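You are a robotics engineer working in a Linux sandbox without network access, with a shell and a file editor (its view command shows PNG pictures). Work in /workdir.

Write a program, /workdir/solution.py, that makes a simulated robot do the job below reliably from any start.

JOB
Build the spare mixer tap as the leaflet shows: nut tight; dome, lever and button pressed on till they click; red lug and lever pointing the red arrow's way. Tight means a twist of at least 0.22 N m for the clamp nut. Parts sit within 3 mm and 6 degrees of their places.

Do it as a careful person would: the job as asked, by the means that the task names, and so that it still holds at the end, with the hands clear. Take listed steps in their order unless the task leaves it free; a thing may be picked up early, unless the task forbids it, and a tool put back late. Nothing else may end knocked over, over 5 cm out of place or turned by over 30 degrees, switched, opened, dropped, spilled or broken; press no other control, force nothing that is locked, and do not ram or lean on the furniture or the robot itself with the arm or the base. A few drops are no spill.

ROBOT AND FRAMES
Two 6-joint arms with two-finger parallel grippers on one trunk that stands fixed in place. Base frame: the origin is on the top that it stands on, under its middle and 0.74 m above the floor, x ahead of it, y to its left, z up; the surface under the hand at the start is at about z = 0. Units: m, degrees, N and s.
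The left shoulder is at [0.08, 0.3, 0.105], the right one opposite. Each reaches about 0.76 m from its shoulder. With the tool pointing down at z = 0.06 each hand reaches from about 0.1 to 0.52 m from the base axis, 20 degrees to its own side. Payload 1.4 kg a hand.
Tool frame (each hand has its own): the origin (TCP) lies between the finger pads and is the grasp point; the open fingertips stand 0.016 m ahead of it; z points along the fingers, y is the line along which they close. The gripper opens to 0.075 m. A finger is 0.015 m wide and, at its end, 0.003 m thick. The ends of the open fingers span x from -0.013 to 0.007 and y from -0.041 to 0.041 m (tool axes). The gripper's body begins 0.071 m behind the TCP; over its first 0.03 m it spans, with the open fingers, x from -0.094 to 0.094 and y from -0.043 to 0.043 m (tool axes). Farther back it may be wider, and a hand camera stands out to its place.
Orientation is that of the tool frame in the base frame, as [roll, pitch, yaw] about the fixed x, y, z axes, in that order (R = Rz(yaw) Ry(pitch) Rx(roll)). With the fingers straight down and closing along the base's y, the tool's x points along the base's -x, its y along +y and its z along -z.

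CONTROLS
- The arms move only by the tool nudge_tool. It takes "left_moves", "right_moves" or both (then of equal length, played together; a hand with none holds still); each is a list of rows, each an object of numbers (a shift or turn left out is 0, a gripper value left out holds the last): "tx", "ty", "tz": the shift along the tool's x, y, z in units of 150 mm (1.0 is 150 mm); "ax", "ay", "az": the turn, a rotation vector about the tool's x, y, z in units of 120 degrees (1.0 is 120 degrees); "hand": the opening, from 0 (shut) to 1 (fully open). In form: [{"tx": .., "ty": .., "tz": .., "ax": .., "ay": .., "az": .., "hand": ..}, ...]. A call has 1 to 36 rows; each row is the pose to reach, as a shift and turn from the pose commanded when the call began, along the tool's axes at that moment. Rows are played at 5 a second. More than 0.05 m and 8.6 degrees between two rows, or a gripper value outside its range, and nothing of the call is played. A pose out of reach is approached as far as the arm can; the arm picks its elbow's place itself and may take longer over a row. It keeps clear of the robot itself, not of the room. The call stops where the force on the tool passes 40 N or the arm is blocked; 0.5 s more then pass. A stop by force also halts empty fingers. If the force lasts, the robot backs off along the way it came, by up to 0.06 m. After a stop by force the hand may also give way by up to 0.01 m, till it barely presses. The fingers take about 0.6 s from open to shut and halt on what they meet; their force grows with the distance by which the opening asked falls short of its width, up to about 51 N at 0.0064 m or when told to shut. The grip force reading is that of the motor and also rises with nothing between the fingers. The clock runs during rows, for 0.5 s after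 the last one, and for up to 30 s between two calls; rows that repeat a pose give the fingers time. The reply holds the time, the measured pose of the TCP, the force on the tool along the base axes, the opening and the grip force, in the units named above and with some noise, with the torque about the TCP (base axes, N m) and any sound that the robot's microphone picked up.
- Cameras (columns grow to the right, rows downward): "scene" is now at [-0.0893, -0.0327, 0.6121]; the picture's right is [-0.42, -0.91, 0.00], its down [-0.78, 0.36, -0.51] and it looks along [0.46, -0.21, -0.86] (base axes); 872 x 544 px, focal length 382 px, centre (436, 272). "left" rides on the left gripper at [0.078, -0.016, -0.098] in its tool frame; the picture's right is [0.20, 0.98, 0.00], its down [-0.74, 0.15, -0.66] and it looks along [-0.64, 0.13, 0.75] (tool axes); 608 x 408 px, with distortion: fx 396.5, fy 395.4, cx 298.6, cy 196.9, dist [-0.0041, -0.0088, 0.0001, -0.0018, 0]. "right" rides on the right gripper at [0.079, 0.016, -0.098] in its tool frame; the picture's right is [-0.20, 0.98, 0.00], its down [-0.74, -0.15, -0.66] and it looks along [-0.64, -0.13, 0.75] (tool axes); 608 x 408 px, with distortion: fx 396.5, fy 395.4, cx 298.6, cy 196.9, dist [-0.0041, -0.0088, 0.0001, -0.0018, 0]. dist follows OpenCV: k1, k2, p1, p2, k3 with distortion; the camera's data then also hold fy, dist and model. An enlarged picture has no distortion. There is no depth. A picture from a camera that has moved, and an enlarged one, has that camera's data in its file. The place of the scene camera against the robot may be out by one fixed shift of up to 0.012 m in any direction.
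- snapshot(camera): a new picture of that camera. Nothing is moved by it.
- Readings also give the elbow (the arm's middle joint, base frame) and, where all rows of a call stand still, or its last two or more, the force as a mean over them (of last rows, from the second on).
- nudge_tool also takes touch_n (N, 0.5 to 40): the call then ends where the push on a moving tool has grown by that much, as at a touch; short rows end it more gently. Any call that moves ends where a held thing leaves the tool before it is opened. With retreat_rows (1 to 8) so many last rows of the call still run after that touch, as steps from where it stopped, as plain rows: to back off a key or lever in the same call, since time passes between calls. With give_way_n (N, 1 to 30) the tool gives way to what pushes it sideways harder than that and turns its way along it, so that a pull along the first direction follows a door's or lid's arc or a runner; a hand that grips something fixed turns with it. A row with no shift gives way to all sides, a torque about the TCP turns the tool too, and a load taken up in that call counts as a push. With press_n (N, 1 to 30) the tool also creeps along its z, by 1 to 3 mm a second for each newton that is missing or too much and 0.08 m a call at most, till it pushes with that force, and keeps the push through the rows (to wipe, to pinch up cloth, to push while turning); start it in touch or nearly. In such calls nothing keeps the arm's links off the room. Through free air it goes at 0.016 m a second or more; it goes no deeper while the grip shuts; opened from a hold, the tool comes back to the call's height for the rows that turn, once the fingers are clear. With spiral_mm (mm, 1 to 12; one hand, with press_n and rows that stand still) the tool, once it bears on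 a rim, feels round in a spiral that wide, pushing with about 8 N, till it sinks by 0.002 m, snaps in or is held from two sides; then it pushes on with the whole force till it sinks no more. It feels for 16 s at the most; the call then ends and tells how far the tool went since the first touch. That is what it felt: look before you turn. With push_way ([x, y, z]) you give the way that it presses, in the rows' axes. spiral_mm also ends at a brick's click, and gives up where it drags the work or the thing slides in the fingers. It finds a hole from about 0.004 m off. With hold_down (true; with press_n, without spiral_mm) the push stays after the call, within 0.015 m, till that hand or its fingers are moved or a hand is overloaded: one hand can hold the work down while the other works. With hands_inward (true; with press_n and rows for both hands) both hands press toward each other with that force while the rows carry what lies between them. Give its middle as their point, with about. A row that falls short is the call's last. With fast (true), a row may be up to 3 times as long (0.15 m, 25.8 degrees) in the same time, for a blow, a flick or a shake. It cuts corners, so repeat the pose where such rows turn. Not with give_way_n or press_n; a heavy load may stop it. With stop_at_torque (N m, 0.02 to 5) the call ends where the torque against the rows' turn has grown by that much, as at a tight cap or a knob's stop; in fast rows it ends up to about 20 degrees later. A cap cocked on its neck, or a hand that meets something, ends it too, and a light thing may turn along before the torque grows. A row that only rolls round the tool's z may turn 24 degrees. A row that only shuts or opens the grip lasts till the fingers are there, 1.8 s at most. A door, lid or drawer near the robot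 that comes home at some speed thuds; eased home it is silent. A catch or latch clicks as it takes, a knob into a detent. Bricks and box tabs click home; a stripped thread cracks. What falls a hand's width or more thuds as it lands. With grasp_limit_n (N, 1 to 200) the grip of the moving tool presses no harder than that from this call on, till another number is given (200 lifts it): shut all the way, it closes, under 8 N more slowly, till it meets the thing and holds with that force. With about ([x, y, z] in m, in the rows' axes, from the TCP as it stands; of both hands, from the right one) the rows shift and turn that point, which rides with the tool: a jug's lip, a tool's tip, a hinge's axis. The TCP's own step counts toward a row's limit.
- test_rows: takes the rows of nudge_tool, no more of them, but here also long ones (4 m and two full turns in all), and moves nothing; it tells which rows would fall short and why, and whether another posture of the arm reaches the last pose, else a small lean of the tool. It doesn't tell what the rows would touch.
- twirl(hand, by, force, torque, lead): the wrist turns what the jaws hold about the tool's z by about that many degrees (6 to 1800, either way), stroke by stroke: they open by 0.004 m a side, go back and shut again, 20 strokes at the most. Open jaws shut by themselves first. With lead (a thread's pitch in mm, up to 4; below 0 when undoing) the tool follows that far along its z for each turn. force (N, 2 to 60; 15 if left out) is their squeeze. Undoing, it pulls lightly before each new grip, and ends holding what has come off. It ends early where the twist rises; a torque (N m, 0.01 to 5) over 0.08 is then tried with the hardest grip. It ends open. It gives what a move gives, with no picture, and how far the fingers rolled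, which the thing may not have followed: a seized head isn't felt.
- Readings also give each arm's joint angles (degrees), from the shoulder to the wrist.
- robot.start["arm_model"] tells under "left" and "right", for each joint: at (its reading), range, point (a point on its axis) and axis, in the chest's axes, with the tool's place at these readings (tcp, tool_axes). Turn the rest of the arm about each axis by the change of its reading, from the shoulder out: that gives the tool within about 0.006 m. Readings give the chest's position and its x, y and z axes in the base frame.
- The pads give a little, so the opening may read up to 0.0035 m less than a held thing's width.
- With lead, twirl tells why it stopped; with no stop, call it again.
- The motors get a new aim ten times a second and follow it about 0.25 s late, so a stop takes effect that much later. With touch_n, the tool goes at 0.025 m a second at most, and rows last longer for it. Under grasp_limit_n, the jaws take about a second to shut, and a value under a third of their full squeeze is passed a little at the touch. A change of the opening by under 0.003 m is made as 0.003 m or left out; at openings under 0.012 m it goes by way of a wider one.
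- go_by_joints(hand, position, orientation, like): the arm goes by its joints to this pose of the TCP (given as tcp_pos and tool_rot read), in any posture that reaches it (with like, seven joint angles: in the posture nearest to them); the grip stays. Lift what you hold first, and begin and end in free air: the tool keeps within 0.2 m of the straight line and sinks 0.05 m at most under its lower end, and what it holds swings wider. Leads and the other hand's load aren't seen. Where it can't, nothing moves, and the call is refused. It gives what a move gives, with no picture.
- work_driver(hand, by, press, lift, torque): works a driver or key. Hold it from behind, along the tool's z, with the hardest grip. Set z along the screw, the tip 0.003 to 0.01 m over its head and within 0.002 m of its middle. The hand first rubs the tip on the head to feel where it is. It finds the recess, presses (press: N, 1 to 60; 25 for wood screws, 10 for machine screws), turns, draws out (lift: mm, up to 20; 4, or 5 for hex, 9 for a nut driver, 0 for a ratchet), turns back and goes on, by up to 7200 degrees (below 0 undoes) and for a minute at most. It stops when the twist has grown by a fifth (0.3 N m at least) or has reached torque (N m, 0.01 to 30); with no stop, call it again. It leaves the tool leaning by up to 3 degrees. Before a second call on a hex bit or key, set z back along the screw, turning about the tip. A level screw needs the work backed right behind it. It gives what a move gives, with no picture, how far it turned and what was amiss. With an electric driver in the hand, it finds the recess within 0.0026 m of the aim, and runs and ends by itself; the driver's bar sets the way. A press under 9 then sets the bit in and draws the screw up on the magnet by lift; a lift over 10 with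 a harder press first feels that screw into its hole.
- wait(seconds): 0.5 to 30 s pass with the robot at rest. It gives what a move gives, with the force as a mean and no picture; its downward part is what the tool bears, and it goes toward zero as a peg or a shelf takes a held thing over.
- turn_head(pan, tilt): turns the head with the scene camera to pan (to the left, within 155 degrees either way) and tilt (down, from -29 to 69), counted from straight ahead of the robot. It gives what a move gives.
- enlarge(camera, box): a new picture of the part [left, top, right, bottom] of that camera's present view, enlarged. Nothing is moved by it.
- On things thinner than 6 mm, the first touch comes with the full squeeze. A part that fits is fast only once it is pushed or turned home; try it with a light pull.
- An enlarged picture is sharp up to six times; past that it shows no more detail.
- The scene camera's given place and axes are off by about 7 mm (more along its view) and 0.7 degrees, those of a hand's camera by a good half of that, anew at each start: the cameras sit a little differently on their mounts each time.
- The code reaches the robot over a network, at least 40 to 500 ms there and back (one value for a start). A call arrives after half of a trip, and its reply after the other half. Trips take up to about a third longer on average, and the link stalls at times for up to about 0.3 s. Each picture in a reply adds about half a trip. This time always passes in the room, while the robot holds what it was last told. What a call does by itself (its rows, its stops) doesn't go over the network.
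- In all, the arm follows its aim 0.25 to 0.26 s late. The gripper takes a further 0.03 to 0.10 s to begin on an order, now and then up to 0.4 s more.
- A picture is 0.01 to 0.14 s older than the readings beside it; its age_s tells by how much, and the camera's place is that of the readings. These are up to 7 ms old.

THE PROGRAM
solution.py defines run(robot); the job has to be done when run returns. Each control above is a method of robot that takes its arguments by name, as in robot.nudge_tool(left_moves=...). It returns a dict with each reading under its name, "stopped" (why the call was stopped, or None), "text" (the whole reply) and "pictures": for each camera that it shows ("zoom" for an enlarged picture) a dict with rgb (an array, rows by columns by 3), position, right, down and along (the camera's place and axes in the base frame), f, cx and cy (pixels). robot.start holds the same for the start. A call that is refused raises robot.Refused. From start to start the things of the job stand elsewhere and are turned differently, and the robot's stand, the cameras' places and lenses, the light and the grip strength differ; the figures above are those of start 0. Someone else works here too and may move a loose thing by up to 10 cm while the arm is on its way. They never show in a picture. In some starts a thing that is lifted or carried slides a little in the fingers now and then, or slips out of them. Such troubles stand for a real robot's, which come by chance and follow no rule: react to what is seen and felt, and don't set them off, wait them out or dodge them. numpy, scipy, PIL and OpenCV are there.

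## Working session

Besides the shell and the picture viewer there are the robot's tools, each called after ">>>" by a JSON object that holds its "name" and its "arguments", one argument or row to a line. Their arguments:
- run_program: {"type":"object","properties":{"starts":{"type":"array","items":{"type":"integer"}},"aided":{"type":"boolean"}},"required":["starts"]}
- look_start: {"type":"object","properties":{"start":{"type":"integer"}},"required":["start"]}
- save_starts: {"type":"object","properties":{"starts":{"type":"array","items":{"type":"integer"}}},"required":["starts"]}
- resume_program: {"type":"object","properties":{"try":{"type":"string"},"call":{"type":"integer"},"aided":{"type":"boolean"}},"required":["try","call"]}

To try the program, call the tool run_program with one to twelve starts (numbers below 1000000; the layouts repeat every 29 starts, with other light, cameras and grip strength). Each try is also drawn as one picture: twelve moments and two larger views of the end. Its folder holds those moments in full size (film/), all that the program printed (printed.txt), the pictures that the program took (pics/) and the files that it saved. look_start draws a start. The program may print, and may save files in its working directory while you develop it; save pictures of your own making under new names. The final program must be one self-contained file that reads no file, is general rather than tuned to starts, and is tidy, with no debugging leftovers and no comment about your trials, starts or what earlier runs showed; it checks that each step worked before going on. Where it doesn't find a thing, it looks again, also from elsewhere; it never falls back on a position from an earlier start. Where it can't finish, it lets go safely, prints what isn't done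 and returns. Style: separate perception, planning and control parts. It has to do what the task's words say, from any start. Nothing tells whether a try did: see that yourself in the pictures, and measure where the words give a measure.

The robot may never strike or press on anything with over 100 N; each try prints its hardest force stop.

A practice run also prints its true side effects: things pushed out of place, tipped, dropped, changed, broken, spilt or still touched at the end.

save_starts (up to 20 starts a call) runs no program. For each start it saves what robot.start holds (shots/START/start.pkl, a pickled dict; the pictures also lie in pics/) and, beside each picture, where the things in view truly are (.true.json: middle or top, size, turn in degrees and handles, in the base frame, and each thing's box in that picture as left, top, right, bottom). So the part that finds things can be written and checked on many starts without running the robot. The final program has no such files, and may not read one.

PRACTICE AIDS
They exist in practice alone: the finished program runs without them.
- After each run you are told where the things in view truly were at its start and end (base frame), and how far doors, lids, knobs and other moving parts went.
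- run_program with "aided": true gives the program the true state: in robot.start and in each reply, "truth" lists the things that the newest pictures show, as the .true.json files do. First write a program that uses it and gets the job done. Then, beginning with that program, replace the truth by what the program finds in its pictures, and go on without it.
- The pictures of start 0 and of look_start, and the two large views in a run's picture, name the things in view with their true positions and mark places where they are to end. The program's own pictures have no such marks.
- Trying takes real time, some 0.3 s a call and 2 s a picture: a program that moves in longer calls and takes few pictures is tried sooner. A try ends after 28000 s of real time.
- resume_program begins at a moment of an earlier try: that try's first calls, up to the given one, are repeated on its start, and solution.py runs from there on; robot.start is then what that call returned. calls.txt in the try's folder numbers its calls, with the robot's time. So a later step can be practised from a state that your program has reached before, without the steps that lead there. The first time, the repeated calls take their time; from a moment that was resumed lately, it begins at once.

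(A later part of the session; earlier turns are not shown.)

```bash
cd /workdir; cat src/f_planning.py
```

```text
# ======================================================================================
# PLANNING: the room and the free paths through it
# ======================================================================================

FAR = 0.05
TRUNK_FOOT = disc(58, 0, 70)
ROBOT_SOLIDS = [TRUNK_FOOT, rod((0, 50), (-130, 560), 30), disc(110, 520, 700, x=-110)]
ARM_FOOT = [disc(55, -105, 40), block(-38, 38, -102, 102, -105, -95)]
BARRED = [TRUNK_FOOT, rod((-15, 50), (-170, 560), 39)] + [
    solid for base in ARM_BASES.values() for solid in placed([block(-37, 37, -112, 112, -105, -42)], base)]
SCENE_EYE = np.array([-0.09, -0.02, 0.61])
FOLDED = np.array([0, -30, 15, 70, 0, 0]) * DEG
PARKED = {"left": np.array([20, -40, 14, 15, 0, 0]) * DEG, "right": np.array([-20, -40, 14, 15, 0, 0]) * DEG}
FINGERTIP_BALLS = np.r_[(BALL_FINGER != 0) & (HAND_BALLS[:, 2] > -0.01), np.zeros(len(LINK_BALLS), bool)]


def other_side(side):
    return "left" if side == "right" else "right"


def distance(solids, points, radii=0.0):
    """Gap between each ball and the nearest solid, FAR at the most."""
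    flat = points.reshape(-1, 3).astype(np.float32)
    reach = FAR + np.max(radii)
    gaps = np.full(len(flat), reach, np.float32)
    if not len(flat):
        return gaps.reshape(points.shape[:-1])
    columns, low, high = flat.T.copy(), flat.min(0), flat.max(0)
    for T, half, rounding in solids:
        middle, size = T[:3, 3], np.abs(T[:3, :3]) @ half + reach
        if (middle + size < low).any() or (middle - size > high).any():
            continue
        near = np.flatnonzero(np.abs(columns[2] - middle[2]) < size[2])
        for axis in (1, 0):
            near = near[np.abs(columns[axis, near] - middle[axis]) < size[axis]]
        x, y, z = (np.abs((flat[near] - middle) @ T[:3, :3]) - (half - (rounding, rounding, 0))).T
        side = np.hypot(np.maximum(x, 0), np.maximum(y, 0)) + np.minimum(np.maximum(x, y), 0) - rounding
        gap = np.hypot(np.maximum(side, 0), np.maximum(z, 0)) + np.minimum(np.maximum(side, z), 0)
        gaps[near] = np.minimum(gaps[near], gap)
    return np.minimum(gaps.reshape(points.shape[:-1]) - radii, FAR)


def barred_gaps(side, q, opening):
    """Gap of each ball to where the robot's controller, which goes by its readings, does not let it come: near
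    the trunk, the arms' feet and the arm's own upper link."""
    (T, points, _), centres, hand = forward(q), ball_centres(q, opening), slice(len(HAND_BALLS))
    centres[..., CAMERA_BALLS, :] = carried(T, np.array([(75, 19 if side == "right" else -19, -133)]) * MM)
    gaps = distance(BARRED, apply(ARM_BASES[side], centres), BALL_RADII)
    way, reach = np.diff(points[..., :2, :], axis=-2) / UPPER_ARM, centres[..., hand, :] - points[..., :1, :]
    aside = reach - way * np.clip((reach * way).sum(-1, keepdims=True), 0, UPPER_ARM)
    gaps[..., hand] = np.minimum(gaps[..., hand], np.linalg.norm(aside, axis=-1) - BALL_RADII[hand] - 0.05)
    return gaps


class Thing:
    """A shape at a pose; fitted once it is part of the tap, lost when it has been missed there."""

    def __init__(self, shape, T, fitted=False):
        self.shape, self.T, self.fitted, self.lost = shape, T, fitted, False

    def solids(self):
        return placed(self.shape.solids, self.T)

    def middle(self):
        return apply(self.T, self.shape.middle)


class Room:
    """What is known to stand on the table, the mat's borders and what lies beyond them, and the arms."""

    def __init__(self):
        self.things, self.walls, self.arms = [], [], {}
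        self.board = self.mat = None

    def set_mat(self, borders):
        """A wall stands along the mat's far side, and other people's things lie beyond its ends."""
        self.mat, widths = borders, -borders[:, 2] - np.roll(borders[:, 2], 2)
        far = np.argmin(widths + 0.01 * borders[:, 2])
        self.walls = [solid for k, room, height in ((far, 0, 900), ((far + 1) % 4, 150, 180), (far - 1, 150, 180))
                      for solid in placed([block(room, room + 300, -1200, 1200, 0, height)],
                                          turn_z(math.atan2(borders[k, 1], borders[k, 0])) @ shift(x=-borders[k, 2]))]

    def mat_cells(self):
        """Points all over the mat that are within reach and not under a thing."""
        cells = lattice(np.arange(-0.1, 0.8, 0.025), np.arange(-0.9, 0.9, 0.025), 0.006)
        reach = np.min([np.linalg.norm(cells - arm.base[:3, 3], axis=1) for arm in self.arms.values()], axis=0)
        return cells[(cells[:, :2] @ self.mat[:, :2].T + self.mat[:, 2] < -0.02).all(1) & (reach < 0.66)
                     & (distance(self.solids() + self.arm_feet(), cells) > 0.008)]

    def arm_feet(self):
        return [solid for arm in self.arms.values() for solid in placed(ARM_FOOT, arm.base)]

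    def all(self, shape, fitted=False):
        return [thing for thing in self.things if thing.shape is shape and thing.fitted == fitted]

    def solids(self, without=(), fitted=True):
        return ROBOT_SOLIDS + self.walls + [solid for thing in self.things if thing not in without
                                            and (fitted or not thing.fitted) for solid in thing.solids()]

    def supports(self, but=None):
        """The flat solids on which a part may lie."""
        counts = {BOARD: 1, STAND: 1, REST: 3, GASKET: 1, PLATE: 1}
        return [solid for thing in self.things if thing is not but for solid in thing.solids()[:counts.get(thing.shape, 0)]]

    def arm_solids(self, side, q):
        chosen = np.r_[0, np.flatnonzero(BALL_FINGER < 0)[0], np.flatnonzero(BALL_RADII > 0.02)]
        balls = zip(self.arms[side].balls(q, FULL_OPENING)[chosen], np.maximum(BALL_RADII[chosen], 0.04))
        return [(pose(centre), np.full(3, r), r) for centre, r in balls] + placed(ARM_FOOT, self.arms[side].base)

    def space(self, side, without=(), other=None):
        """The free space of one arm, with the other one parked or at the given joints."""
        idle = other_side(side)
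        others = self.arm_solids(idle, PARKED[idle] if other is None else other)
        return Space(self.arms[side], self.solids(without) + others, self.solids(without, fitted=False) + others)

    def tap_mesh(self, without=()):
        """The board with all that is fitted on it, in the board's frame."""
        return sum((thing.shape.mesh.at(inv(self.board.T) @ thing.T) for thing in self.things
                    if thing.fitted and thing is not self.board and thing not in without), BOARD.mesh)

    def seat(self, thing, height):
        """Notes a part as fitted at that height on the tap; the spout hangs a little in its bearing."""
        yaw = yaw_of(inv(self.board.T) @ thing.T) if thing.shape is SPOUT else 0.0
        thing.T = self.board.T @ shift(z=height) @ turn_z(yaw) @ turn_y(1.1 * DEG * (thing.shape is SPOUT))
        thing.fitted = True

    def move_board(self, T):
        change = T @ inv(self.board.T)
        for thing in self.things:
            if thing.fitted:
                thing.T = change @ thing.T

    def on_tap(self, T):
        return norm(T[:2, 3] - self.board.T[:2, 3]) < 0.012 and T[2, 3] > 0.03 and tilt_of(T) < 25 * DEG

    def lift(self, thing):
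        """How far a thing has to be raised straight up before it is free."""
        if self.on_tap(thing.T):
            top = max(other.T[2, 3] + other.shape.top for other in self.things
                      if other.fitted and other.shape is not SPOUT)
            return max(0.01, top + 0.008 - thing.T[2, 3])
        return 0.08 if thing.shape is SPOUT and tilt_of(thing.T) < 8 * DEG else 0.025


def apart(a, b):
    """Lengths of the moves from each of some sets of joints to each of some others."""
    return np.linalg.norm((np.array(a)[:, None] - np.array(b)) * (1.3, 1.3, 1, 0.7, 0.7, 0.5), axis=2)


def passable(a, b, free):
    q = np.linspace(a, b, 3 + int(np.abs(a - b).max() / 0.02))
    return free(q).all()


def grow_together(start, goal, free):
    """Grows a tree of free moves from each end till they meet; gives the way through them, or None."""
    chance, trees, count = np.random.default_rng(0), ([[start]], [[goal]]), 24
    for round_ in range(50):
        own, other = trees[round_ % 2], trees[1 - round_ % 2]
        tips = np.array([chain[-1] for chain in own])
        share = np.clip(chance.uniform(-0.5, 1.5, (count, 1)), 0, 1)
        aims = np.where(chance.random((count, 1)) < 0.6, start + share * (goal - start), chance.choice(tips, count))
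        aims += min(0.6, 0.2 + 0.03 * round_) * (chance.normal(size=(count, 6)) * (0.6, 1, 1, 0.8, 0.5, 0.7)
                                                 - (0, 0.6, 0.2, 0.2, 0, 0))
        nearest = apart(aims, tips).argmin(1)
        steps = aims - tips[nearest]
        steps /= np.maximum(1, np.abs(steps).max(1, keepdims=True) / 0.4)
        ways = tips[nearest, None] + np.linspace(0.05, 1, 20)[:, None] * steps[:, None]
        passed = np.cumprod(free(ways.reshape(-1, 6)).reshape(count, -1), axis=1).sum(1)
        grown = [own[k] + [way[n - 1 if n == len(way) else 2 * n // 3]] for k, way, n in zip(nearest, ways, passed) if n > 3]
        own += grown
        if grown:
            lengths = apart([chain[-1] for chain in grown], [chain[-1] for chain in other])
            for k in chance.permutation(len(grown))[:6]:
                way = grown[k] + other[lengths[k].argmin()][::-1]
                if passable(grown[k][-1], way[len(grown[k])], free):
                    return way[::-1] if round_ % 2 else way
    return None


def shortened(corners, free):
    """The same way with its detours cut off."""
    for _ in range(3):
        if len(corners) == 2:
            break
        points = [a + share * (b - a) for a, b in zip(corners, corners[1:]) for share in (0, 0.5)] + [corners[-1]]
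        corners, k = [points[0]], 0
        while k < len(points) - 1:
            k = next((n for n in range(len(points) - 1, k + 2 - k % 2, -1) if passable(points[k], points[n], free)),
                     k + 2 - k % 2)
            corners.append(points[k])
    return corners


class Space:
    """Collision tests for one arm."""

    def __init__(self, arm, solids, loose):
        self.arm, self.loose = arm, loose
        self.solids = solids + placed([block(-38, 38, -102, 102, -105, -98)], arm.base)
        self.column = placed([disc(46, -105, 50)], arm.base)

    def gaps(self, q, opening):
        """Gap of each ball of hand and links to the room, the table and the robot itself."""
        centres, hand = self.arm.balls(q, opening), slice(len(HAND_BALLS))
        gaps = np.min([distance(self.solids, centres, BALL_RADII), centres[..., 2] - BALL_RADII,
                       barred_gaps(self.arm.side, q, opening)], axis=0)
        gaps[..., hand] = np.minimum(gaps[..., hand], distance(self.column, centres[..., hand, :], BALL_RADII[hand]))
        return gaps

    def load_gap(self, T, shape, solids=None):
        """Least gap of a shape at these poses."""
        return distance((self.solids if solids is None else solids) + self.column, carried(T, shape.skin)).min(-1)

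    def crowding(self, q, opening):
        """Cost of standing at these joints: nothing in free air, infinite in collision."""
        gaps = self.gaps(q, opening)
        cost = (np.clip(1 - gaps / np.where(FINGERTIP_BALLS, 0.005, 0.014), 0, 1) ** 2 *
                np.where(FINGERTIP_BALLS, 0.25, 1.5)).sum(-1)
        return np.where((gaps > np.where(FINGERTIP_BALLS, -0.0012, 0.002)).all(-1), cost, np.inf)

    def sight_gap(self, q, point, eye=SCENE_EYE):
        """How near the arm, save for its fingertips, comes to the line from an eye to a point."""
        centres, way = self.arm.balls(q, 0.03)[..., ~FINGERTIP_BALLS, :] - point, unit(eye - point)[..., None, :]
        along = np.maximum((centres * way).sum(-1, keepdims=True), 0)
        return (np.linalg.norm(centres - along * way, axis=-1) - BALL_RADII[~FINGERTIP_BALLS]).min(-1)

    def clearance(self, q, opening, load):
        gap = self.gaps(q, opening).min(-1)
        if load is not None:
            shape, held = load
            T = self.arm.tool(q) @ held
            gap = np.minimum(gap, np.minimum(self.load_gap(T, shape), carried(T, shape.skin)[..., 2].min(-1)))
        return gap

    def path(self, start, goal, opening, load=None, margin=0.022):
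        """Corner points of a free way between two sets of joints, or None."""
        ends = np.array([start, goal])
        end_gaps, end_points = self.clearance(ends, opening, load), self.arm.tool(ends)[:, :3, 3]
        least = min(0, self.arm.margin(ends).min()) - 1e-6

        def free(q):
            away = np.linalg.norm(self.arm.tool(q)[:, None, :3, 3] - end_points, axis=2)
            needed = np.minimum(margin, (0.7 * np.maximum(end_gaps, 0) + np.minimum(end_gaps, 0) + 0.2 * away).min(1))
            return (self.clearance(q, opening, load) >= needed - 0.0005) & (self.arm.margin(q) >= least)

        corners = [start, goal] if passable(start, goal, free) else grow_together(start, goal, free)
        if corners is None:
            return self.path(start, goal, opening, load, margin / 2) if margin > 0.008 else None
        return shortened(corners, free)

    def posture_cost(self, stations, least=2 * DEG):
        """Cost of tool poses that follow each other: stations are (stack of poses, openings or None)."""
        joints = [self.arm.joints(T) for T, _ in stations]
        margin = np.min([self.arm.margin(q) for q in joints], axis=0)
        cost = np.where(margin > least, 3 * np.clip(1 - margin / (10 * DEG), 0, 1) ** 2, np.inf)
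        cost += 0.3 * np.nan_to_num(joints[0][..., 5] / 2) ** 2
        for q, (_, opening) in zip(joints, stations):
            if opening is not None:
                alive = np.isfinite(cost)
                cost[alive] += self.crowding(q[alive], np.broadcast_to(opening, cost.shape)[alive]) / 2
        return cost


def viewpoints(space, mark, near, far, margin, seed, leans=(-0.3, 0.8)):
    """Sets of joints, in free air, at which the hand's camera sees a point from a distance in that range."""
    arm, chance, count = space.arm, np.random.default_rng(seed), 6000
    toward = mark - arm.base[:3, 3]
    R = (turns(2, math.atan2(toward[1], toward[0]) + chance.uniform(-1.3, 1.3, count))
         @ turns(1, -chance.uniform(*leans, count)) @ np.diag([-1.0, 1, -1]) @ turns(2, chance.normal(0, 0.3, count)))
    rays = unit(np.c_[chance.uniform(-0.3, 0.3, count), chance.uniform(-0.35, 0.0, count), np.ones(count)])
    T = np.tile(np.eye(4), (count, 1, 1))
    T[:, :3, :3] = R
    T[:, :3, 3] = mark - np.einsum("nij,nj->ni", R, apply(arm.mount, rays * chance.uniform(near, far, (count, 1))))
    q = arm.joints(T)
    q = q[arm.margin(q) > 4 * DEG][:600]
    heights = arm.balls(q, FULL_OPENING)[..., 2] - BALL_RADII
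    return q[(space.gaps(q, FULL_OPENING).min(1) > margin) & (heights.min(1) > 0.075)]


def behind_fingers(arm, q, points):
    """For each set of joints, which of the points the open fingers hide from the hand's camera."""
< truncated lines 285-417 >
...          (117, 95.5, 33, 27, 0, 1.2), (134, 103.8, 24, 30, 0, 2.5),
                (88, 73.2, 40, 25.4, 7, 2), (69, 57, 40, 24.2, 7, 2.7))
    rows = [(shift(x * MM, 0, z * MM) @ turn_y(-slope * DEG) @ turn_x(roll * DEG) @ tool_axes(flip, lean * DEG)
             @ shift(2 * MM, 0, -short * MM), width, cost + (lean / 50) ** 2)
            for x, z, slope, width, short, cost in stations
            for flip in (0, math.pi) for roll in range(-90, 91, 15) for lean in range(-45, 46, 15)]
    return [row + (k, True) for k, row in enumerate(rows)]


class Step:
    """One picture of the leaflet. Heights (millimetres) are those of the part's origin: where it meets the
    tap, where it has been led onto each narrow place, and where it comes to rest. A part that clicks on has
    a crown: the height of its top, the gap between the fingertips that press on it and the force that it may take.
    A snug one has to be lined up from two sides."""

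    def __init__(self, shape, grasps, squeeze, yaws, heights, rest=np.eye(4), crown=None, snug=False):
        self.shape, self.grasps, self.squeeze, self.snug = shape, Grasps(shape, grasps), squeeze, snug
        self.yaws, self.rest, self.crown = np.array(yaws), rest, crown
        self.entry, *self.stages, self.home = np.array(heights) * MM
        self.keyed = len(yaws) < 3

    def targets(self, board):
        return np.array([board @ shift(z=self.home) @ turn_z(yaw) for yaw in self.yaws])


def leaflet_steps():
    ring = round_grasps(48, (0, 2.5), 10.5)
    return [Step(GASKET, plate_grasps(56, ((-1.5, 0), (0, 1))), 20, (0, math.pi), (POST_TOP, 119, 100, 55, DECK)),
            Step(PLATE, plate_grasps(55, ((0, 0),)), 50, (0, math.pi), (POST_TOP, 119, 100, 56, 45)),
            Step(RING, ring, 16, HEADINGS, (POST_TOP, 119, 100, 62, 56)),
            Step(SPOUT, spout_grasps(), 60, HEADINGS, (POST_TOP, 119, 109, 99, 88, 77, 69, 64),
                 rest=shift(z=12.3 * MM) @ turn_y(30 * DEG), snug=True),
            Step(RING, ring, 16, HEADINGS, (POST_TOP, 119, 105.2)),
            Step(CARTRIDGE, cartridge_grasps(), 30, (0,), (POST_TOP, 119, 109, 105), snug=True),
            Step(NUT, round_grasps(43, (3, 11), 14), 35, HEADINGS, (156.5, 131, 121)),
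            Step(DOME, round_grasps(50, (2, 10), 13), 60, HEADINGS, (156.5, 138, 126, 114.5), crown=(25.7, 26, 24)),
            Step(LEVER, round_grasps(36, (2, 12), 13, symmetric=False), 60, (0,), (156.5, 149, 141), crown=(22, 16, 24),
                 snug=True),
            Step(BUTTON, round_grasps(17, (0, 2.5), 9), 60, HEADINGS, (168.5, 164), crown=(10.5, 0, 18), snug=True)]


def taking_costs(space, T, lift, grasps, chosen):
    """Cost of taking (or setting down) a thing at pose T with each chosen grasp."""
    at, width = T @ grasps.T[chosen], grasps.width[chosen]
    return space.posture_cost([(at, opened(width)), (at @ shift(z=-BACK_OFF / 2), opened(width)),
                               (at @ shift(z=-BACK_OFF), opened(width)), (raised(at, lift), width)])


def lag_of(q, asked):
    """How far the tool stands from where it is asked to be; at more than MOST_LAG the robot takes it for blocked."""
    return np.linalg.norm(forward(asked)[0][..., :3, 3] - forward(q)[0][..., :3, 3], axis=-1)


def pressing_costs(space, T, force):
    """Cost of pressing down at these tool poses, for which the soft arm has to be asked far beyond them."""
    q = space.arm.joints(T)
    asked = q + strain(q, np.r_[-force * UP, 0, 0, 0])
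    return np.nan_to_num(np.clip((lag_of(q, asked) - MOST_LAG) / 0.01 + 1, 0, 5)) + 3 * (joint_margin(asked) < 0)


def fitting_costs(space, step, board, grips, widths, least=3.5 * DEG):
    """Cost of fitting a part held by each grip (tool in the part's frame), for each of the step's yaws."""
    targets, rise = step.targets(board), step.entry + HOVER - step.home
    gap = np.minimum(space.load_gap(targets, step.shape, space.loose),
                     space.load_gap(raised(targets, rise), step.shape, space.loose))
    at, width = targets[None] @ grips[:, None], widths[:, None]
    low = raised(at, dip(at, step.home + 0.001))
    cost = space.posture_cost([(low, opened(width)), (raised(at, rise), width), (raised(at, rise / 2), width),
                               (low @ shift(z=-BACK_OFF), opened(width))], least)
    cost += np.where(gap > 0.004, 2 * np.clip(1 - gap / 0.04, 0, 1) ** 2, np.inf)
    if step.crown:
        cost += pressing_costs(space, at, step.crown[2])
    if step.shape is SPOUT:
        alive = np.isfinite(cost)
        gap = space.sight_gap(space.arm.joints(raised(at[alive], rise)), apply(board, (0, 0, step.entry + 0.03)))
        cost[alive] += np.where(gap > 0.015, 2 * np.clip(1 - gap / 0.05, 0, 1), np.inf)
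        cost += 0.4 * np.abs(wrap(step.yaws))
    return cost


def family_costs(space, step, board):
    """Cost of fitting the part with a grasp of each family."""
    grasps = step.grasps
    costs, first = np.full(len(grasps.first), np.inf), grasps.first[grasps.fits[grasps.first]]
    costs[grasps.family[first]] = fitting_costs(space, step, board, grasps.T[first], grasps.width[first]).min(1)
    return costs


def free_spots(room, thing, rest, yaws):
    """Poses on the mat at which the thing could be set down, and how cramped each is."""
    spots = np.array([shift(x, y) @ turn_z(yaw) @ rest for x in np.arange(0.12, 0.55, 0.035)
                      for y in np.arange(-0.65, 0.65, 0.035) for yaw in yaws])
    skins = carried(spots, thing.shape.skin)
    gap = distance(room.solids([thing]) + room.arm_feet(), skins).min(1)
    on_mat = (skins[:, :, :2] @ room.mat[:, :2].T + room.mat[:, 2] < -0.03).all((1, 2))
    keep = (gap > 0.012) & on_mat
    return spots[keep], 2 * (1 - gap[keep] / FAR) ** 2


class Carry:
    """Which arm takes a part with which grasp, and the spot at which it is set down if it can't go home at once."""

    def __init__(self, cost, side, grasp, spot=None):
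        self.cost, self.side, self.grasp, self.spot = cost, side, grasp, spot


def plan_carry(room, thing, step, fines):
    """The cheapest way home for a part, at once or by way of the mat; fines add to the cost of each arm's grasps."""
    grasps, spaces, takes, fits, plans = step.grasps, {}, {}, {}, []
    for side in room.arms:
        spaces[side] = space = room.space(side, [thing])
        takes[side] = grasps.cost + fines[side] + taking_costs(space, thing.T, room.lift(thing), grasps, slice(None))
        fits[side] = family_costs(space, step, room.board.T)
        total = takes[side] + fits[side][grasps.family]
        plans.append(Carry(total.min(), side, int(total.argmin())))
    if min(plan.cost for plan in plans) > 5.5 + min(fit.min() for fit in fits.values()):
        plans += plan_relays(room, thing, step, spaces, takes, fits)
    return min(plans, key=lambda plan: plan.cost)


def plan_relays(room, thing, step, spaces, takes, fits):
    """Carries to spots on the mat from which the part can be taken anew and fitted."""
    grasps = step.grasps
    spots, cramped = free_spots(room, thing, step.rest, HEADINGS[::3] if step.keyed or step.shape is SPOUT else [0])
    depth = np.minimum(0, (hand_ball_centres(step.rest @ grasps.T, opened(grasps.width))[..., 2] - HAND_BALLS[:, 3]).min(1))
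    legs = []
    for setting_down in (True, False):
        options = {}
        for side, space in spaces.items():
            if setting_down:
                by_family = np.full(len(grasps.first), np.inf)
                np.minimum.at(by_family, grasps.family, takes[side])
            else:
                by_family = fits[side] + grasps.cost[grasps.first]
            cost = np.where(depth < -0.0012, np.inf, by_family[grasps.family])
            usable = np.flatnonzero(cost < cost.min() + 3) if np.isfinite(cost.min()) else []
            if len(usable):
                chosen = usable[::math.ceil(len(usable) / 47)]
                at = spots[:, None] @ grasps.T[chosen]
                reach = space.posture_cost([(at, None), (raised(at, 0.03), None)])
                options[side] = chosen, cost[chosen], (reach + cost[chosen]).min(1)
        if not options:
            return []
        legs.append(options)
    hopes = cramped + sum(np.min([hope for _, _, hope in options.values()], axis=0) for options in legs)
    hopes += np.linalg.norm(spots[:, :2, 3] - thing.T[:2, 3], axis=1)
    plans = []
    for k in np.argsort(hopes)[:min(150, np.isfinite(hopes).sum())]:
        if plans and min(plan.cost for plan in plans) < hopes[k] + 3.0:
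            break
        best = []
        for options in legs:
            costs = [(cost + taking_costs(spaces[side], spots[k], 0.025, grasps, chosen), side, chosen)
                     for side, (chosen, cost, _) in options.items()]
            best.append(min((c.min(), side, chosen[c.argmin()]) for c, side, chosen in costs))
        (down, side, grasp), (up, _, _) = best
        kin = np.flatnonzero(grasps.family == grasps.family[grasp])
        taken = kin[takes[side][kin].argmin()]
        plans.append(Carry(down + up + cramped[k] + 2.0, side, int(taken),
                           spots[k] @ grasps.T[grasp] @ inv(grasps.T[taken])))
    return plans


def plan_put_down(room, space, thing, step, grip, width):
    """A pose on the mat at which the thing can be set down as it is held: the way it rests, if that can be."""
    hanging = pose(rotation=(tool_axes(0, 15 * DEG) @ inv(grip))[:3, :3])
    for rest in (step.rest, raised(hanging, -apply(hanging, thing.shape.skin)[:, 2].min())):
        spots, cost = free_spots(room, thing, rest, HEADINGS[::3])
        cost += 8 * np.abs(np.linalg.norm(spots[:, :2, 3] - space.arm.base[:2, 3], axis=1) - 0.3) \
            + 3 * np.abs(spots[:, 1, 3]) + space.posture_cost([(spots @ grip, None)])
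        best = np.argsort(cost)[:400]
        at = raised(spots[best] @ grip, dip(rest @ grip, 0.002))
        cost = cost[best] + space.posture_cost([(at, opened(width)), (raised(at, 0.025), width),
                                                (at @ shift(z=-BACK_OFF), opened(width))])
        if np.isfinite(cost).any():
            return spots[best[cost.argmin()]]
    raise Trouble(f"there is no place for the {thing.shape.name}")


def leading_run(cost, q):
    """For each row of poses along an arc: how many of them, from the first on, can be passed without a jump."""
    smooth = np.nan_to_num(np.abs(np.diff(q, axis=1, prepend=q[:, :1])).max(-1), nan=9.0) < 25 * DEG
    return np.cumprod(np.isfinite(cost) & smooth, axis=1).sum(1)


def plan_stroke(space, T, grasps):
    """For the nut at pose T: the grasp at which the best clockwise stroke begins, and that stroke's angle."""
    at = T @ grasps.T
    cost = space.posture_cost([(at, opened(grasps.width)), (raised(at, -0.005), opened(grasps.width))], 4 * DEG)
    ends = cost + space.posture_cost([(at @ shift(z=-BACK_OFF), opened(grasps.width))])
    start = np.arange(len(at))
    arcs = start[:, None] - start[:, None] % len(HEADINGS) + (start[:, None] - np.arange(19)) % len(HEADINGS)
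    count = leading_run(ends[arcs], space.arm.joints(at)[arcs])
    merit = np.where(np.arange(19) < count[:, None], np.arange(19) - 2 * np.maximum.accumulate(cost[arcs], axis=1), -99)
    grasp, steps = np.unravel_index(np.argmax(merit - grasps.cost[:, None]), merit.shape)
    return int(grasp), steps * 10 * DEG


def swivel_arcs(room, spout, yaw):
    """The spout's poses along each free way round from where it points to that yaw, the shorter first."""
    now = yaw_of(inv(room.board.T) @ spout.T)
    short = wrap(yaw - now)
    solids = room.solids(fitted=False) + [solid for side in room.arms for solid in room.arm_solids(side, PARKED[side])]
    for angle in (short, short - math.copysign(2 * math.pi, short)):
        arc = np.array([room.board.T @ shift(z=spout.T[2, 3]) @ turn_z(now + a)
                        for a in np.linspace(0, angle, 2 + int(abs(angle) / (8 * DEG)))])
        gaps = distance(solids, carried(arc, SPOUT.skin)).min(1)
        if gaps.min() >= min(0.012, gaps[0] - 0.002, gaps[-1] - 0.002):
            yield arc


def plan_swivel(space, arc, grips, widths, costs):
    """The grip that takes the spout farthest along an arc: (merit, grip, number of the arc's poses passed)."""
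    at, width = arc[None] @ grips[:, None], widths[:, None]
    cost = space.posture_cost([(at, opened(width))], 3 * DEG)
    count = leading_run(cost, space.arm.joints(at))
    ends = np.full(cost.shape, np.inf)
    alive = np.arange(len(arc)) < count[:, None]
    ends[alive] = space.posture_cost([(at[alive] @ shift(z=-BACK_OFF), np.broadcast_to(opened(width), cost.shape)[alive])])
    merit = np.arange(len(arc)) + 4 * (np.arange(len(arc)) == len(arc) - 1) \
        - np.maximum.accumulate(cost, axis=1) - ends - ends[:, :1] - costs[:, None]
    merit[:, 0] = -np.inf
    grip, last = np.unravel_index(np.argmax(merit), merit.shape)
    return merit[grip, last], int(grip), int(last) + 1


def hindrance(room, spout, yaw, steps):
    """How much harder than usual these steps are while the spout points along that yaw."""
    before, total = spout.T, 0.0
    spout.T = room.board.T @ shift(z=before[2, 3]) @ turn_z(yaw)
    for step in steps:
        grasps, spaces = step.grasps, [room.space(side) for side in room.arms]
        costs = [min((family_costs(space, step, room.board.T) + grasps.cost[grasps.first]).min() for space in spaces)]
        if step.shape is NUT:
            span = max(plan_stroke(space, room.board.T @ shift(z=step.home), grasps)[1] for space in spaces)
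            costs[0] += 2 * max(0, 100 * DEG / (span + 1e-6) - 1)
        for thing in room.all(step.shape):
            costs.append(min((taking_costs(room.space(side, [thing]), thing.T, room.lift(thing), grasps, slice(None))
                              + grasps.cost).min() for side in room.arms))
        total += np.clip(np.array(costs) - 2.0, 0, 20).sum()
    spout.T = before
    return total


def best_spout_yaw(room, spout, steps):
    """Where the spout should point during these steps: the arrow's way, unless it is in the hands' way there."""
    best = hindrance(room, spout, 0.0, steps), 0.0
    for yaw in np.array([30, -30, 60, -60, 90, -90, 120, -120]) * DEG:
        trouble = 3.0 + 0.5 * abs(yaw)
        if trouble < best[0] and next(swivel_arcs(room, spout, yaw), None) is not None:
            best = min(best, (trouble + hindrance(room, spout, yaw, steps), yaw))
    return best[1]


def plan_press(space, T, step):
    """Cost and tool pose for pressing a part at pose T down with the fingertips on its top."""
    height, gap, force = step.crown
    poses = T @ np.array([pinch(heading, lean, height, height) for lean in LEANS for heading in HEADINGS])
    cost = space.posture_cost([(raised(poses, 0.003), gap * MM), (raised(poses, 0.025), gap * MM)])
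    cost += pressing_costs(space, poses, force + 8) + np.repeat((LEANS / (25 * DEG)) ** 2, len(HEADINGS))
    return cost.min(), poses[cost.argmin()]
```

```bash
cd /workdir; cat src/h_skills.py
```

```text
# ======================================================================================
# CONTROL: the skills from which the job is put together
# ======================================================================================

PITCH, THREAD_RUN = 1.5 * MM, 4 * MM
TIGHT = 0.34


class Worker:
    """The head and the two hands in their room."""

    def __init__(self, robot):
        self.rig, self.room = Rig(robot), Room()
        self.head = Head(self.rig)
        self.hands = {side: Hand(self.rig, side) for side in ARM_BASES}
        self.room.arms = {side: hand.arm for side, hand in self.hands.items()}

    def space(self, hand, without=()):
        other = self.hands[other_side(hand.side)]
        if other.load is not None:
            other.load.T = other.part()
        return self.room.space(hand.side, [*without, hand.load], other.q())

    def travel(self, hand, goal, opening=None, margin=0.022):
        """Takes a hand and what it holds to these joints by a free way."""
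        if np.isnan(goal).any():
            raise Trouble("a pose is out of reach")
        load = hand.load and (hand.load.shape, hand.held)
        corners = self.space(hand).path(hand.goal, goal, max(opening or 0, hand.opening()), load, margin)
        if corners is None:
            raise Trouble("there is no free way")
        hand.through(corners, pace=0.8 if load else 1.0, opening=opening)

    def park(self, but=None):
        for hand in self.hands.values():
            if hand is not but and np.abs(hand.goal - PARKED[hand.side]).max() > 3 * DEG:
                self.travel(hand, PARKED[hand.side])

    def unfold(self):
        """Draws both hands up and back from where they begin, before anything is known of the room."""
        for hand in self.hands.values():
            hand.through([hand.goal, FOLDED, PARKED[hand.side]])

    def blockers(self, hand, view, without=()):
        """The fingers and the things that may hide something in this view."""
        back = inv(view.T)
        near = [thing for thing in self.room.things if thing not in without and thing is not hand.load
                and norm(thing.middle() - view.T[:3, 3]) < 0.25 + thing.shape.radius]
        return view.fingers + [(thing.shape.mesh, back @ thing.T) for thing in near]

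    def calibrate(self, hand):
        """Finds the camera's mount from the fingers, and the arm's true geometry from views of the board."""
        arm, board, views = hand.arm, self.room.board, []
        self.travel(hand, FOLDED)
        for opening in (FULL_OPENING, 0.02):
            hand.fingers(opening)
            views.append((hand.picture(), hand.opening()))
        arm.seen_mount = find_mount(arm.seen_mount, views)
        arm.adopt(arm.x)
        for attempt in range(10):
            if len(arm.sightings) >= 5:
                return
            goal = next_board_view(self.space(hand), board, hand.goal, attempt)
            self.travel(hand, goal, FULL_OPENING, margin=0.022 if len(arm.sightings) > 1 else 0.05)
            view = hand.picture()
            seen, fit = sight_board(view, board, self.blockers(hand, view, [board]), len(arm.sightings) < 2)
            if fit.support > 0.4 and fit.count > 80:
                arm.learn(hand.q(), seen @ POST_MARK, board.T @ POST_MARK, SIGHTING_WEIGHTS)
        if len(arm.sightings) < 3:
            raise Trouble(f"the {hand.side} camera did not find the board")

    # ---------------------------------------------------------------- taking and setting down

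    def look_at(self, hand, thing, reach=0.012):
        """A thing's pose as it shows from close by."""
        view, shape = hand.picture(surroundings(thing.T, thing.shape, reach)), thing.shape
        tilt = 0.05 if shape is SPOUT or tilt_of(thing.T) > 2 * DEG else 0.006
        yaw = {CARTRIDGE: 0.4, LEVER: 0.12, SPOUT: 0.05, GASKET: 0.04, PLATE: 0.04}.get(shape, 1e-4)
        blockers = self.blockers(hand, view, [thing])
        T, fit = best_front(view, PATTERN_OF[shape], [thing.T], [reach / 2, reach / 2, 0.002, tilt, tilt, yaw],
                            blockers, reach)
        if fit.support < 0.55 and not thing.fitted:
            T, fit = shake(view, shape, T, fit, blockers, reach)
        if fit.support < 0.45:
            thing.lost = not thing.fitted
            raise Missing(f"the {shape.name} is not where it was")
        return T

    def close_on(self, hand, at, width, squeeze):
        """Moves the open fingers in from behind to the tool pose at, and shuts them on something that wide."""
        hand.line(at @ shift(z=-0.7 * BACK_OFF), raised(at, 0.003), pace=0.6, hold=1)
        hand.settle(0.9 * MM, 3 * MM, tries=2)
        balls = hand_ball_centres(at, opened(width))
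        touches = min(balls[:, 2].min(), distance(self.room.board.solids()[:1], balls).min()) < 0.003
        hand.line(at, hold=1, push=hand.pressing(-1.5 * touches * UP, apply(at, FINGERTIP)))
        if not touches:
            hand.settle(1.2 * MM, 1.2 * MM, tries=2)
        before = hand.tool()
        if not -0.0045 < hand.fingers(0.0, squeeze) - width < 0.003:
            self.back_off(hand, width)
            raise Trouble("the fingers did not close on the part")
        return before

    def back_off(self, hand, width):
        """Takes the strain off the arm, opens the fingers and draws them back."""
        hand.line(hand.tool())
        hand.fingers(opened(width))
        hand.line(hand.tool() @ shift(z=-BACK_OFF), pace=0.6)

    def take(self, hand, thing, step, grasp):
        """Picks a thing up with one of the step's grasps, unless it turns out to lie otherwise; tells if it did."""
        grip, width, expected = step.grasps.T[grasp], step.grasps.width[grasp], thing.T
        self.travel(hand, hand.arm.joints(thing.T @ grip @ shift(z=-BACK_OFF)), opened(width))
        thing.T = self.look_at(hand, thing)
        at, lift = thing.T @ grip, self.room.lift(thing)
        if norm(offset(expected, thing.T)[3:]) > 15 * DEG or hand.arm.margin(hand.arm.joints(at)) < 0:
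            return False
        hand.held = inv(self.close_on(hand, at, width, step.squeeze)) @ thing.T
        hand.held[1, 3] = inv(grip)[1, 3]
        hand.load, hand.width = thing, hand.opening()
        hand.line(raised(at, lift), pace=0.4, hold=1)
        return True

    def let_go(self, hand):
        thing, hand.load = hand.load, None
        thing.T = hand.part()
        self.back_off(hand, hand.opening())

    def set_down(self, hand, spot):
        """Puts the held thing on the mat at this pose."""
        shape = hand.load.shape
        self.travel(hand, hand.arm.joints(raised(spot, 0.025) @ inv(hand.held)))
        view = hand.picture(surroundings(hand.part(), shape, 0.012))
        held, fit = locate_held(Sight(view, inv(hand.arm.mount), hand.opening()), shape, hand.held, 0.006)
        if fit.support > 0.45 and hand.arm.margin(hand.arm.joints(spot @ inv(held))) > 0:
            hand.held = held
        self.lower(hand, hand.landing(spot, 0.0))
        self.bear_down(hand, hand.landing(spot, 0.0), 3.0)
        self.let_go(hand)

    def withdraw(self, hand):
        """Gets a hand out of close quarters after a mishap, with what it still holds."""
        hand.line(hand.tool(), pace=0.5)
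        if hand.load is not None:
            hand.load.T = hand.part()
            rise = self.room.lift(hand.load) if self.room.on_tap(hand.load.T) else 0.05 - hand.load.T[2, 3]
            goals = [raised(hand.tool(), rise * share) for share in (1, 0.7, 0.4) if rise > 0]
        elif self.space(hand).gaps(hand.q(), opened(hand.opening())).min() < 0.012:
            hand.fingers(opened(hand.opening()))
            goals = [hand.tool() @ shift(z=-BACK_OFF * share) for share in (1, 0.7, 0.4)]
        else:
            goals = []
        for goal in goals:
            if hand.arm.margin(hand.arm.joints(goal)) > -1 * DEG:
                return hand.line(goal, pace=0.3)

    # ---------------------------------------------------------------- fitting

    def post_witness(self, hand, height):
        """Brings the other hand to where its camera sees this one's work at that height on the tap."""
        witness, eye = self.hands[other_side(hand.side)], self.head if hand.load.shape is SPOUT else hand
        q = witness_view(self.space(witness), witness.goal, self.room.space(hand.side, [hand.load]), hand.q(),
                         apply(self.room.board.T, (0, 0, height)), eye.camera()[:3, 3])
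        if q is not None:
            self.travel(witness, q, FULL_OPENING, margin=0.03)
        return [] if q is None else [witness]

    def look_at_fit(self, hand, height, reach, witnesses=()):
        """Measures the held part against the tap; returns the board's pose as it shows from here, or None."""
        tool, shape = hand.tool(), hand.load.shape

        def around(size):
            return np.vstack([apply(tool @ hand.held, (0, 0, min(shape.top, 0.04) / 2)) + size * CORNERS,
                              apply(self.room.board.T, (0, 0, height - 0.02)) + size * CORNERS])

        own = around(0.05 if shape in (GASKET, PLATE) else 0.03 + reach)
        views = [self.head.picture(np.vstack([own, apply(tool @ hand.held, shape.skin)])) if shape is SPOUT
                 else hand.picture(own)] + [witness.picture(around(0.045)) for witness in witnesses]
        board, held = locate_fit(views, self.room.board.T, self.room.tap_mesh(), height, shape, tool, hand.held,
                                 hand.opening(), reach)
        if held is not None:
            hand.held = held
        return board if held is not None else None

    def hover(self, hand, step, witnessed):
        """Brings the held part exactly over its place; returns the part's pose at home."""
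        board, yaw, found, witnesses = self.room.board.T, None, 0, []
        for look in range(7):
            costs = fitting_costs(self.room.space(hand.side, [hand.load]), step, self.room.board.T,
                                  inv(hand.held)[None], np.array([hand.opening()]), 1 * DEG)[0]
            if not np.isfinite(costs.min()):
                raise Awkward(f"the {step.shape.name} cannot be fitted as it is held")
            if yaw is None or costs[yaw] > costs.min() + 4:
                yaw, found, witnesses = costs.argmin(), 0, []
                above = shift(z=step.entry + HOVER) @ turn_z(step.yaws[yaw])
                q = hand.arm.joints(np.array([raised(board, more) @ above @ inv(hand.held) for more in (0.012, 0.006, 0)]))
                self.park(but=hand)
                self.travel(hand, q[np.argmax(hand.arm.margin(q) >= min(2 * DEG, hand.arm.margin(q).max()))])
            if witnessed and found == 1:
                witnesses = self.post_witness(hand, step.entry)
            seen = self.look_at_fit(hand, step.entry, (0.003 if found else 0.005) * (1 + look // 3), witnesses)
            if seen is None:
                seen = self.look_at_fit(hand, step.entry, 0.012, witnesses)
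            if seen is None:
                raise Missing(f"the {step.shape.name} and the tap do not show together")
            board, found = seen, found + 1
            miss = offset(hand.part(), board @ above)
            if found > 1 and norm(miss[:2]) < (0.6 + 0.2 * found) * MM and norm(miss[3:]) < (0.6 + 0.2 * found) * DEG:
                return board @ shift(z=step.home) @ turn_z(step.yaws[yaw])
            if hand.arm.margin(hand.arm.joints(board @ above @ inv(hand.held))) > 0:
                hand.line(board @ above @ inv(hand.held), pace=0.5, hold=1)
                hand.settle(0.6 * MM, 3 * MM, point=hand.held[:3, 3], tries=2)
        raise Trouble(f"the {step.shape.name} could not be lined up")

    @staticmethod
    def lower(hand, T):
        """Lowers the held part toward the pose T; tells by how much it stays above it."""
        hand.line(T @ inv(hand.held), pace=0.25, hold=1)
        return hand.part()[2, 3] - T[2, 3]

    @staticmethod
    def bear_down(hand, T, force):
        """Pushes the held part straight down from where it sticks above the pose T; tells by how much it stays
        above T."""
        at = raised(T, max(0.0, hand.part()[2, 3] - T[2, 3]))
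        hand.line(at @ inv(hand.held), pace=0.25, hold=1, push=hand.pressing(-force * UP, at[:3, 3]))
        return hand.part()[2, 3] - T[2, 3]

    @staticmethod
    def feel_round(hand, T, turns_, rock, swing):
        """Moves the part, as it is pushed down, in a spiral round the pose T, rocking it and swinging it about
        its axis, till it sinks; tells if it did."""
        at = raised(T, hand.part()[2, 3] - T[2, 3])
        for turn in range(turns_):
            poses = [moved(at, np.r_[0.2 * MM * a * np.array([math.cos(a), math.sin(a), 0]), min(1, a / 9) * np.array(
                [rock * math.cos(1.4 * a), rock * math.sin(1.4 * a), swing * math.sin(0.75 * a)])])
                     for a in np.linspace(turn, turn + 1, 25) * 2 * math.pi]
            hand.follow(hand.arm.joints(np.array(poses) @ inv(hand.held)), hand.push, rows=8 + 3 * turn)
            if hand.part()[2, 3] < at[2, 3] - 0.002:
                return True
        return False

    def slide_on(self, hand, step, home):
        """Leads the held part over each narrow place down to its home, and gives that as it was felt; where the
        part jams it is lifted off again."""
        def felt():
            return pose(np.r_[hand.part()[:2, 3], home[2, 3]], home[:3, :3])

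        sleeve, last = step.shape is SPOUT, hand.landing(home, home[2, 3])[2, 3] - home[2, 3]
        swing = step.keyed * (2.5 if step.shape.radius > 0.1 else 6) * DEG
        self.lower(hand, raised(home, step.entry + 0.003 - step.home))
        hand.settle(0.5 * MM, 3 * MM, point=hand.held[:3, 3], tries=2)
        for height in (*step.stages, step.home):
            rise, allowed = max(height - step.home, last), 0.004 if step.crown or height > step.home else 0.0028
            lag, forces = self.lower(hand, raised(home, rise)), [2.5, 5.5]
            guided = hand.part()[2, 3] - home[2, 3] < step.entry - step.home - 0.006
            if sleeve and guided:
                home = felt()
            while lag > allowed and forces:
                before, lag = lag, self.bear_down(hand, raised(home, rise), forces[0])
                if lag > max(allowed, before - 0.0015):
                    if self.feel_round(hand, home, 3 if guided or sleeve else 5, 1.5 * DEG * sleeve, swing):
                        home = felt()
                    else:
                        forces.pop(0)
                    lag = hand.part()[2, 3] - home[2, 3] - rise
            if lag > allowed:
                self.lower(hand, raised(home, step.entry + HOVER - step.home))
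                raise Trouble(f"the {step.shape.name} did not slide on")
        self.bear_down(hand, raised(home, last), 2.5)
        return home

    def press(self, hand, point, clicks):
        """Presses down at a point, harder and harder, till it clicks or the fingers slide; tells if it clicked."""
        self.park(but=hand)
        at = hand.tool()
        for force in PRESS_FORCES:
            push = hand.pressing(-force * UP, point)
            asked = hand.command(hand.goal, push)
            if self.rig.clicks > clicks or hand.tool()[2, 3] < at[2, 3] - 0.011 \
                    or joint_margin(asked) < -1.5 * DEG or lag_of(hand.goal, asked) > MOST_LAG:
                break
            try:
                hand.follow(hand.goal[None], push, pace=0.35, hold=1)
            except Stopped:
                break
        hand.line(hand.tool(), pace=0.5)
        return self.rig.clicks > clicks

    def press_on_top(self, thing, step):
        """Presses a part that sits on the tap with the fingertips; tells if it clicked."""
        self.park()
        (cost, at), hand = min(((plan_press(self.space(hand, [thing]), thing.T, step), hand)
                                for hand in self.hands.values()), key=lambda plan: plan[0][0])
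        if not np.isfinite(cost):
            raise Trouble(f"the {step.shape.name} cannot be reached from above")
        self.travel(hand, hand.arm.joints(raised(at, 0.025)), 0.03)
        at = self.look_at(hand, thing, 0.004) @ inv(thing.T) @ at
        hand.line(raised(at, 0.005), pace=0.4, hold=1, opening=step.crown[1] * MM)
        hand.settle(0.6 * MM, 2 * MM)
        hand.line(at, pace=0.15, hold=1, push=hand.pressing(-3 * UP, apply(at, FINGERTIP)))
        clicked = self.press(hand, apply(at, FINGERTIP), self.rig.clicks)
        hand.line(raised(at, 0.025), pace=0.5)
        return clicked

    # ---------------------------------------------------------------- turning

    def tighten(self, nut, step):
        """Runs the nut down stroke by stroke and draws it tight."""
        (grasp, span), hand = max(((plan_stroke(self.space(hand, [nut]), nut.T, step.grasps), hand)
                                   for hand in self.hands.values()), key=lambda plan: plan[0][1])
        if span < 30 * DEG:
            raise Trouble("the nut cannot be turned")
        grip, width = step.grasps.T[grasp], step.grasps.width[grasp]
        self.park(but=hand)
        self.travel(hand, hand.arm.joints(nut.T @ grip @ shift(z=-BACK_OFF)), opened(width))
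        T = self.look_at(hand, nut, 0.004)
        T = pose(T[:3, 3], nut.T[:3, :3])
        self.close_on(hand, T @ grip, width, step.squeeze)
        angles = np.linspace(0, span - 6 * DEG, 30)
        for _ in range(math.ceil(1700 * DEG / angles[-1])):
            sink = np.minimum(angles * PITCH / (2 * math.pi), max(0.0, T[2, 3] - step.home + 0.005))
            arc = hand.arm.joints(np.array([raised(T, -dz) @ turn_z(-a) @ grip for a, dz in zip(angles, sink)]))
            try:
                hand.follow(arc, hand.pressing(-3 * UP, T[:3, 3]), stop_at_torque=0.2)
            except Stopped:
                if self.draw_tight(hand, T[:3, 3]):
                    self.back_off(hand, width)
                    return
            T = raised(T, -sink[np.abs(arc - hand.q()).sum(1).argmin()])
            hand.fingers(width + 0.012)
            back = hand.arm.joints(np.array([T @ turn_z(-a) @ grip for a in angles]))
            hand.follow(back[np.abs(back - hand.q()).sum(1).argmin()::-1], hold=1)
            hand.fingers(0.0, step.squeeze)
        self.back_off(hand, width)
        raise Trouble("the nut did not get tight")

    @staticmethod
    def draw_tight(hand, axis):
        """With the hardest grip turns slowly on about an upright axis; tells whether the twist got high enough."""
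        hand.fingers(0.0, 60)
        start, best = hand.tool(), 0.0
        for angle in np.arange(3, 40, 2) * DEG:
            ahead = pose(axis) @ turn_z(-angle) @ pose(-axis) @ start
            if hand.arm.margin(hand.arm.joints(ahead)) < 0 or best > TIGHT or (angle > 12 * DEG and best < 0.12):
                break
            hand.line(ahead, pace=0.2, hold=2)
            best = max(best, min(hand.reading("moment")[2], -(hand.miss()[5] + 0.7 * DEG) * JOINT_STIFFNESS[5]))
        return best > TIGHT

    def swivel(self, spout, step, yaw):
        """Leads the spout round by its pipe toward a yaw, as far as one grasp can take it; tells if it arrived."""
        grasps = step.grasps
        plans = [(*plan_swivel(self.space(hand, [spout]), arc, grasps.T, grasps.width, grasps.cost / 3), hand, arc)
                 for arc in list(swivel_arcs(self.room, spout, yaw))[:1] for hand in self.hands.values()]
        merit, grasp, count, hand, arc = max(plans, key=lambda plan: plan[0], default=(-np.inf,) + (None,) * 4)
        if not np.isfinite(merit):
            raise Trouble("the spout cannot be swivelled")
        grip, width = grasps.T[grasp], grasps.width[grasp]
        self.park(but=hand)
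        self.travel(hand, hand.arm.joints(arc[0] @ grip @ shift(z=-BACK_OFF)), opened(width))
        self.close_on(hand, arc[0] @ grip, width, 15)
        hand.line(*(arc[1:count] @ grip), pace=0.5, hold=1)
        hand.settle(1.0 * MM, 5 * MM, tries=2)
        spout.T = arc[count - 1]
        self.back_off(hand, width)
        return count == len(arc)
```

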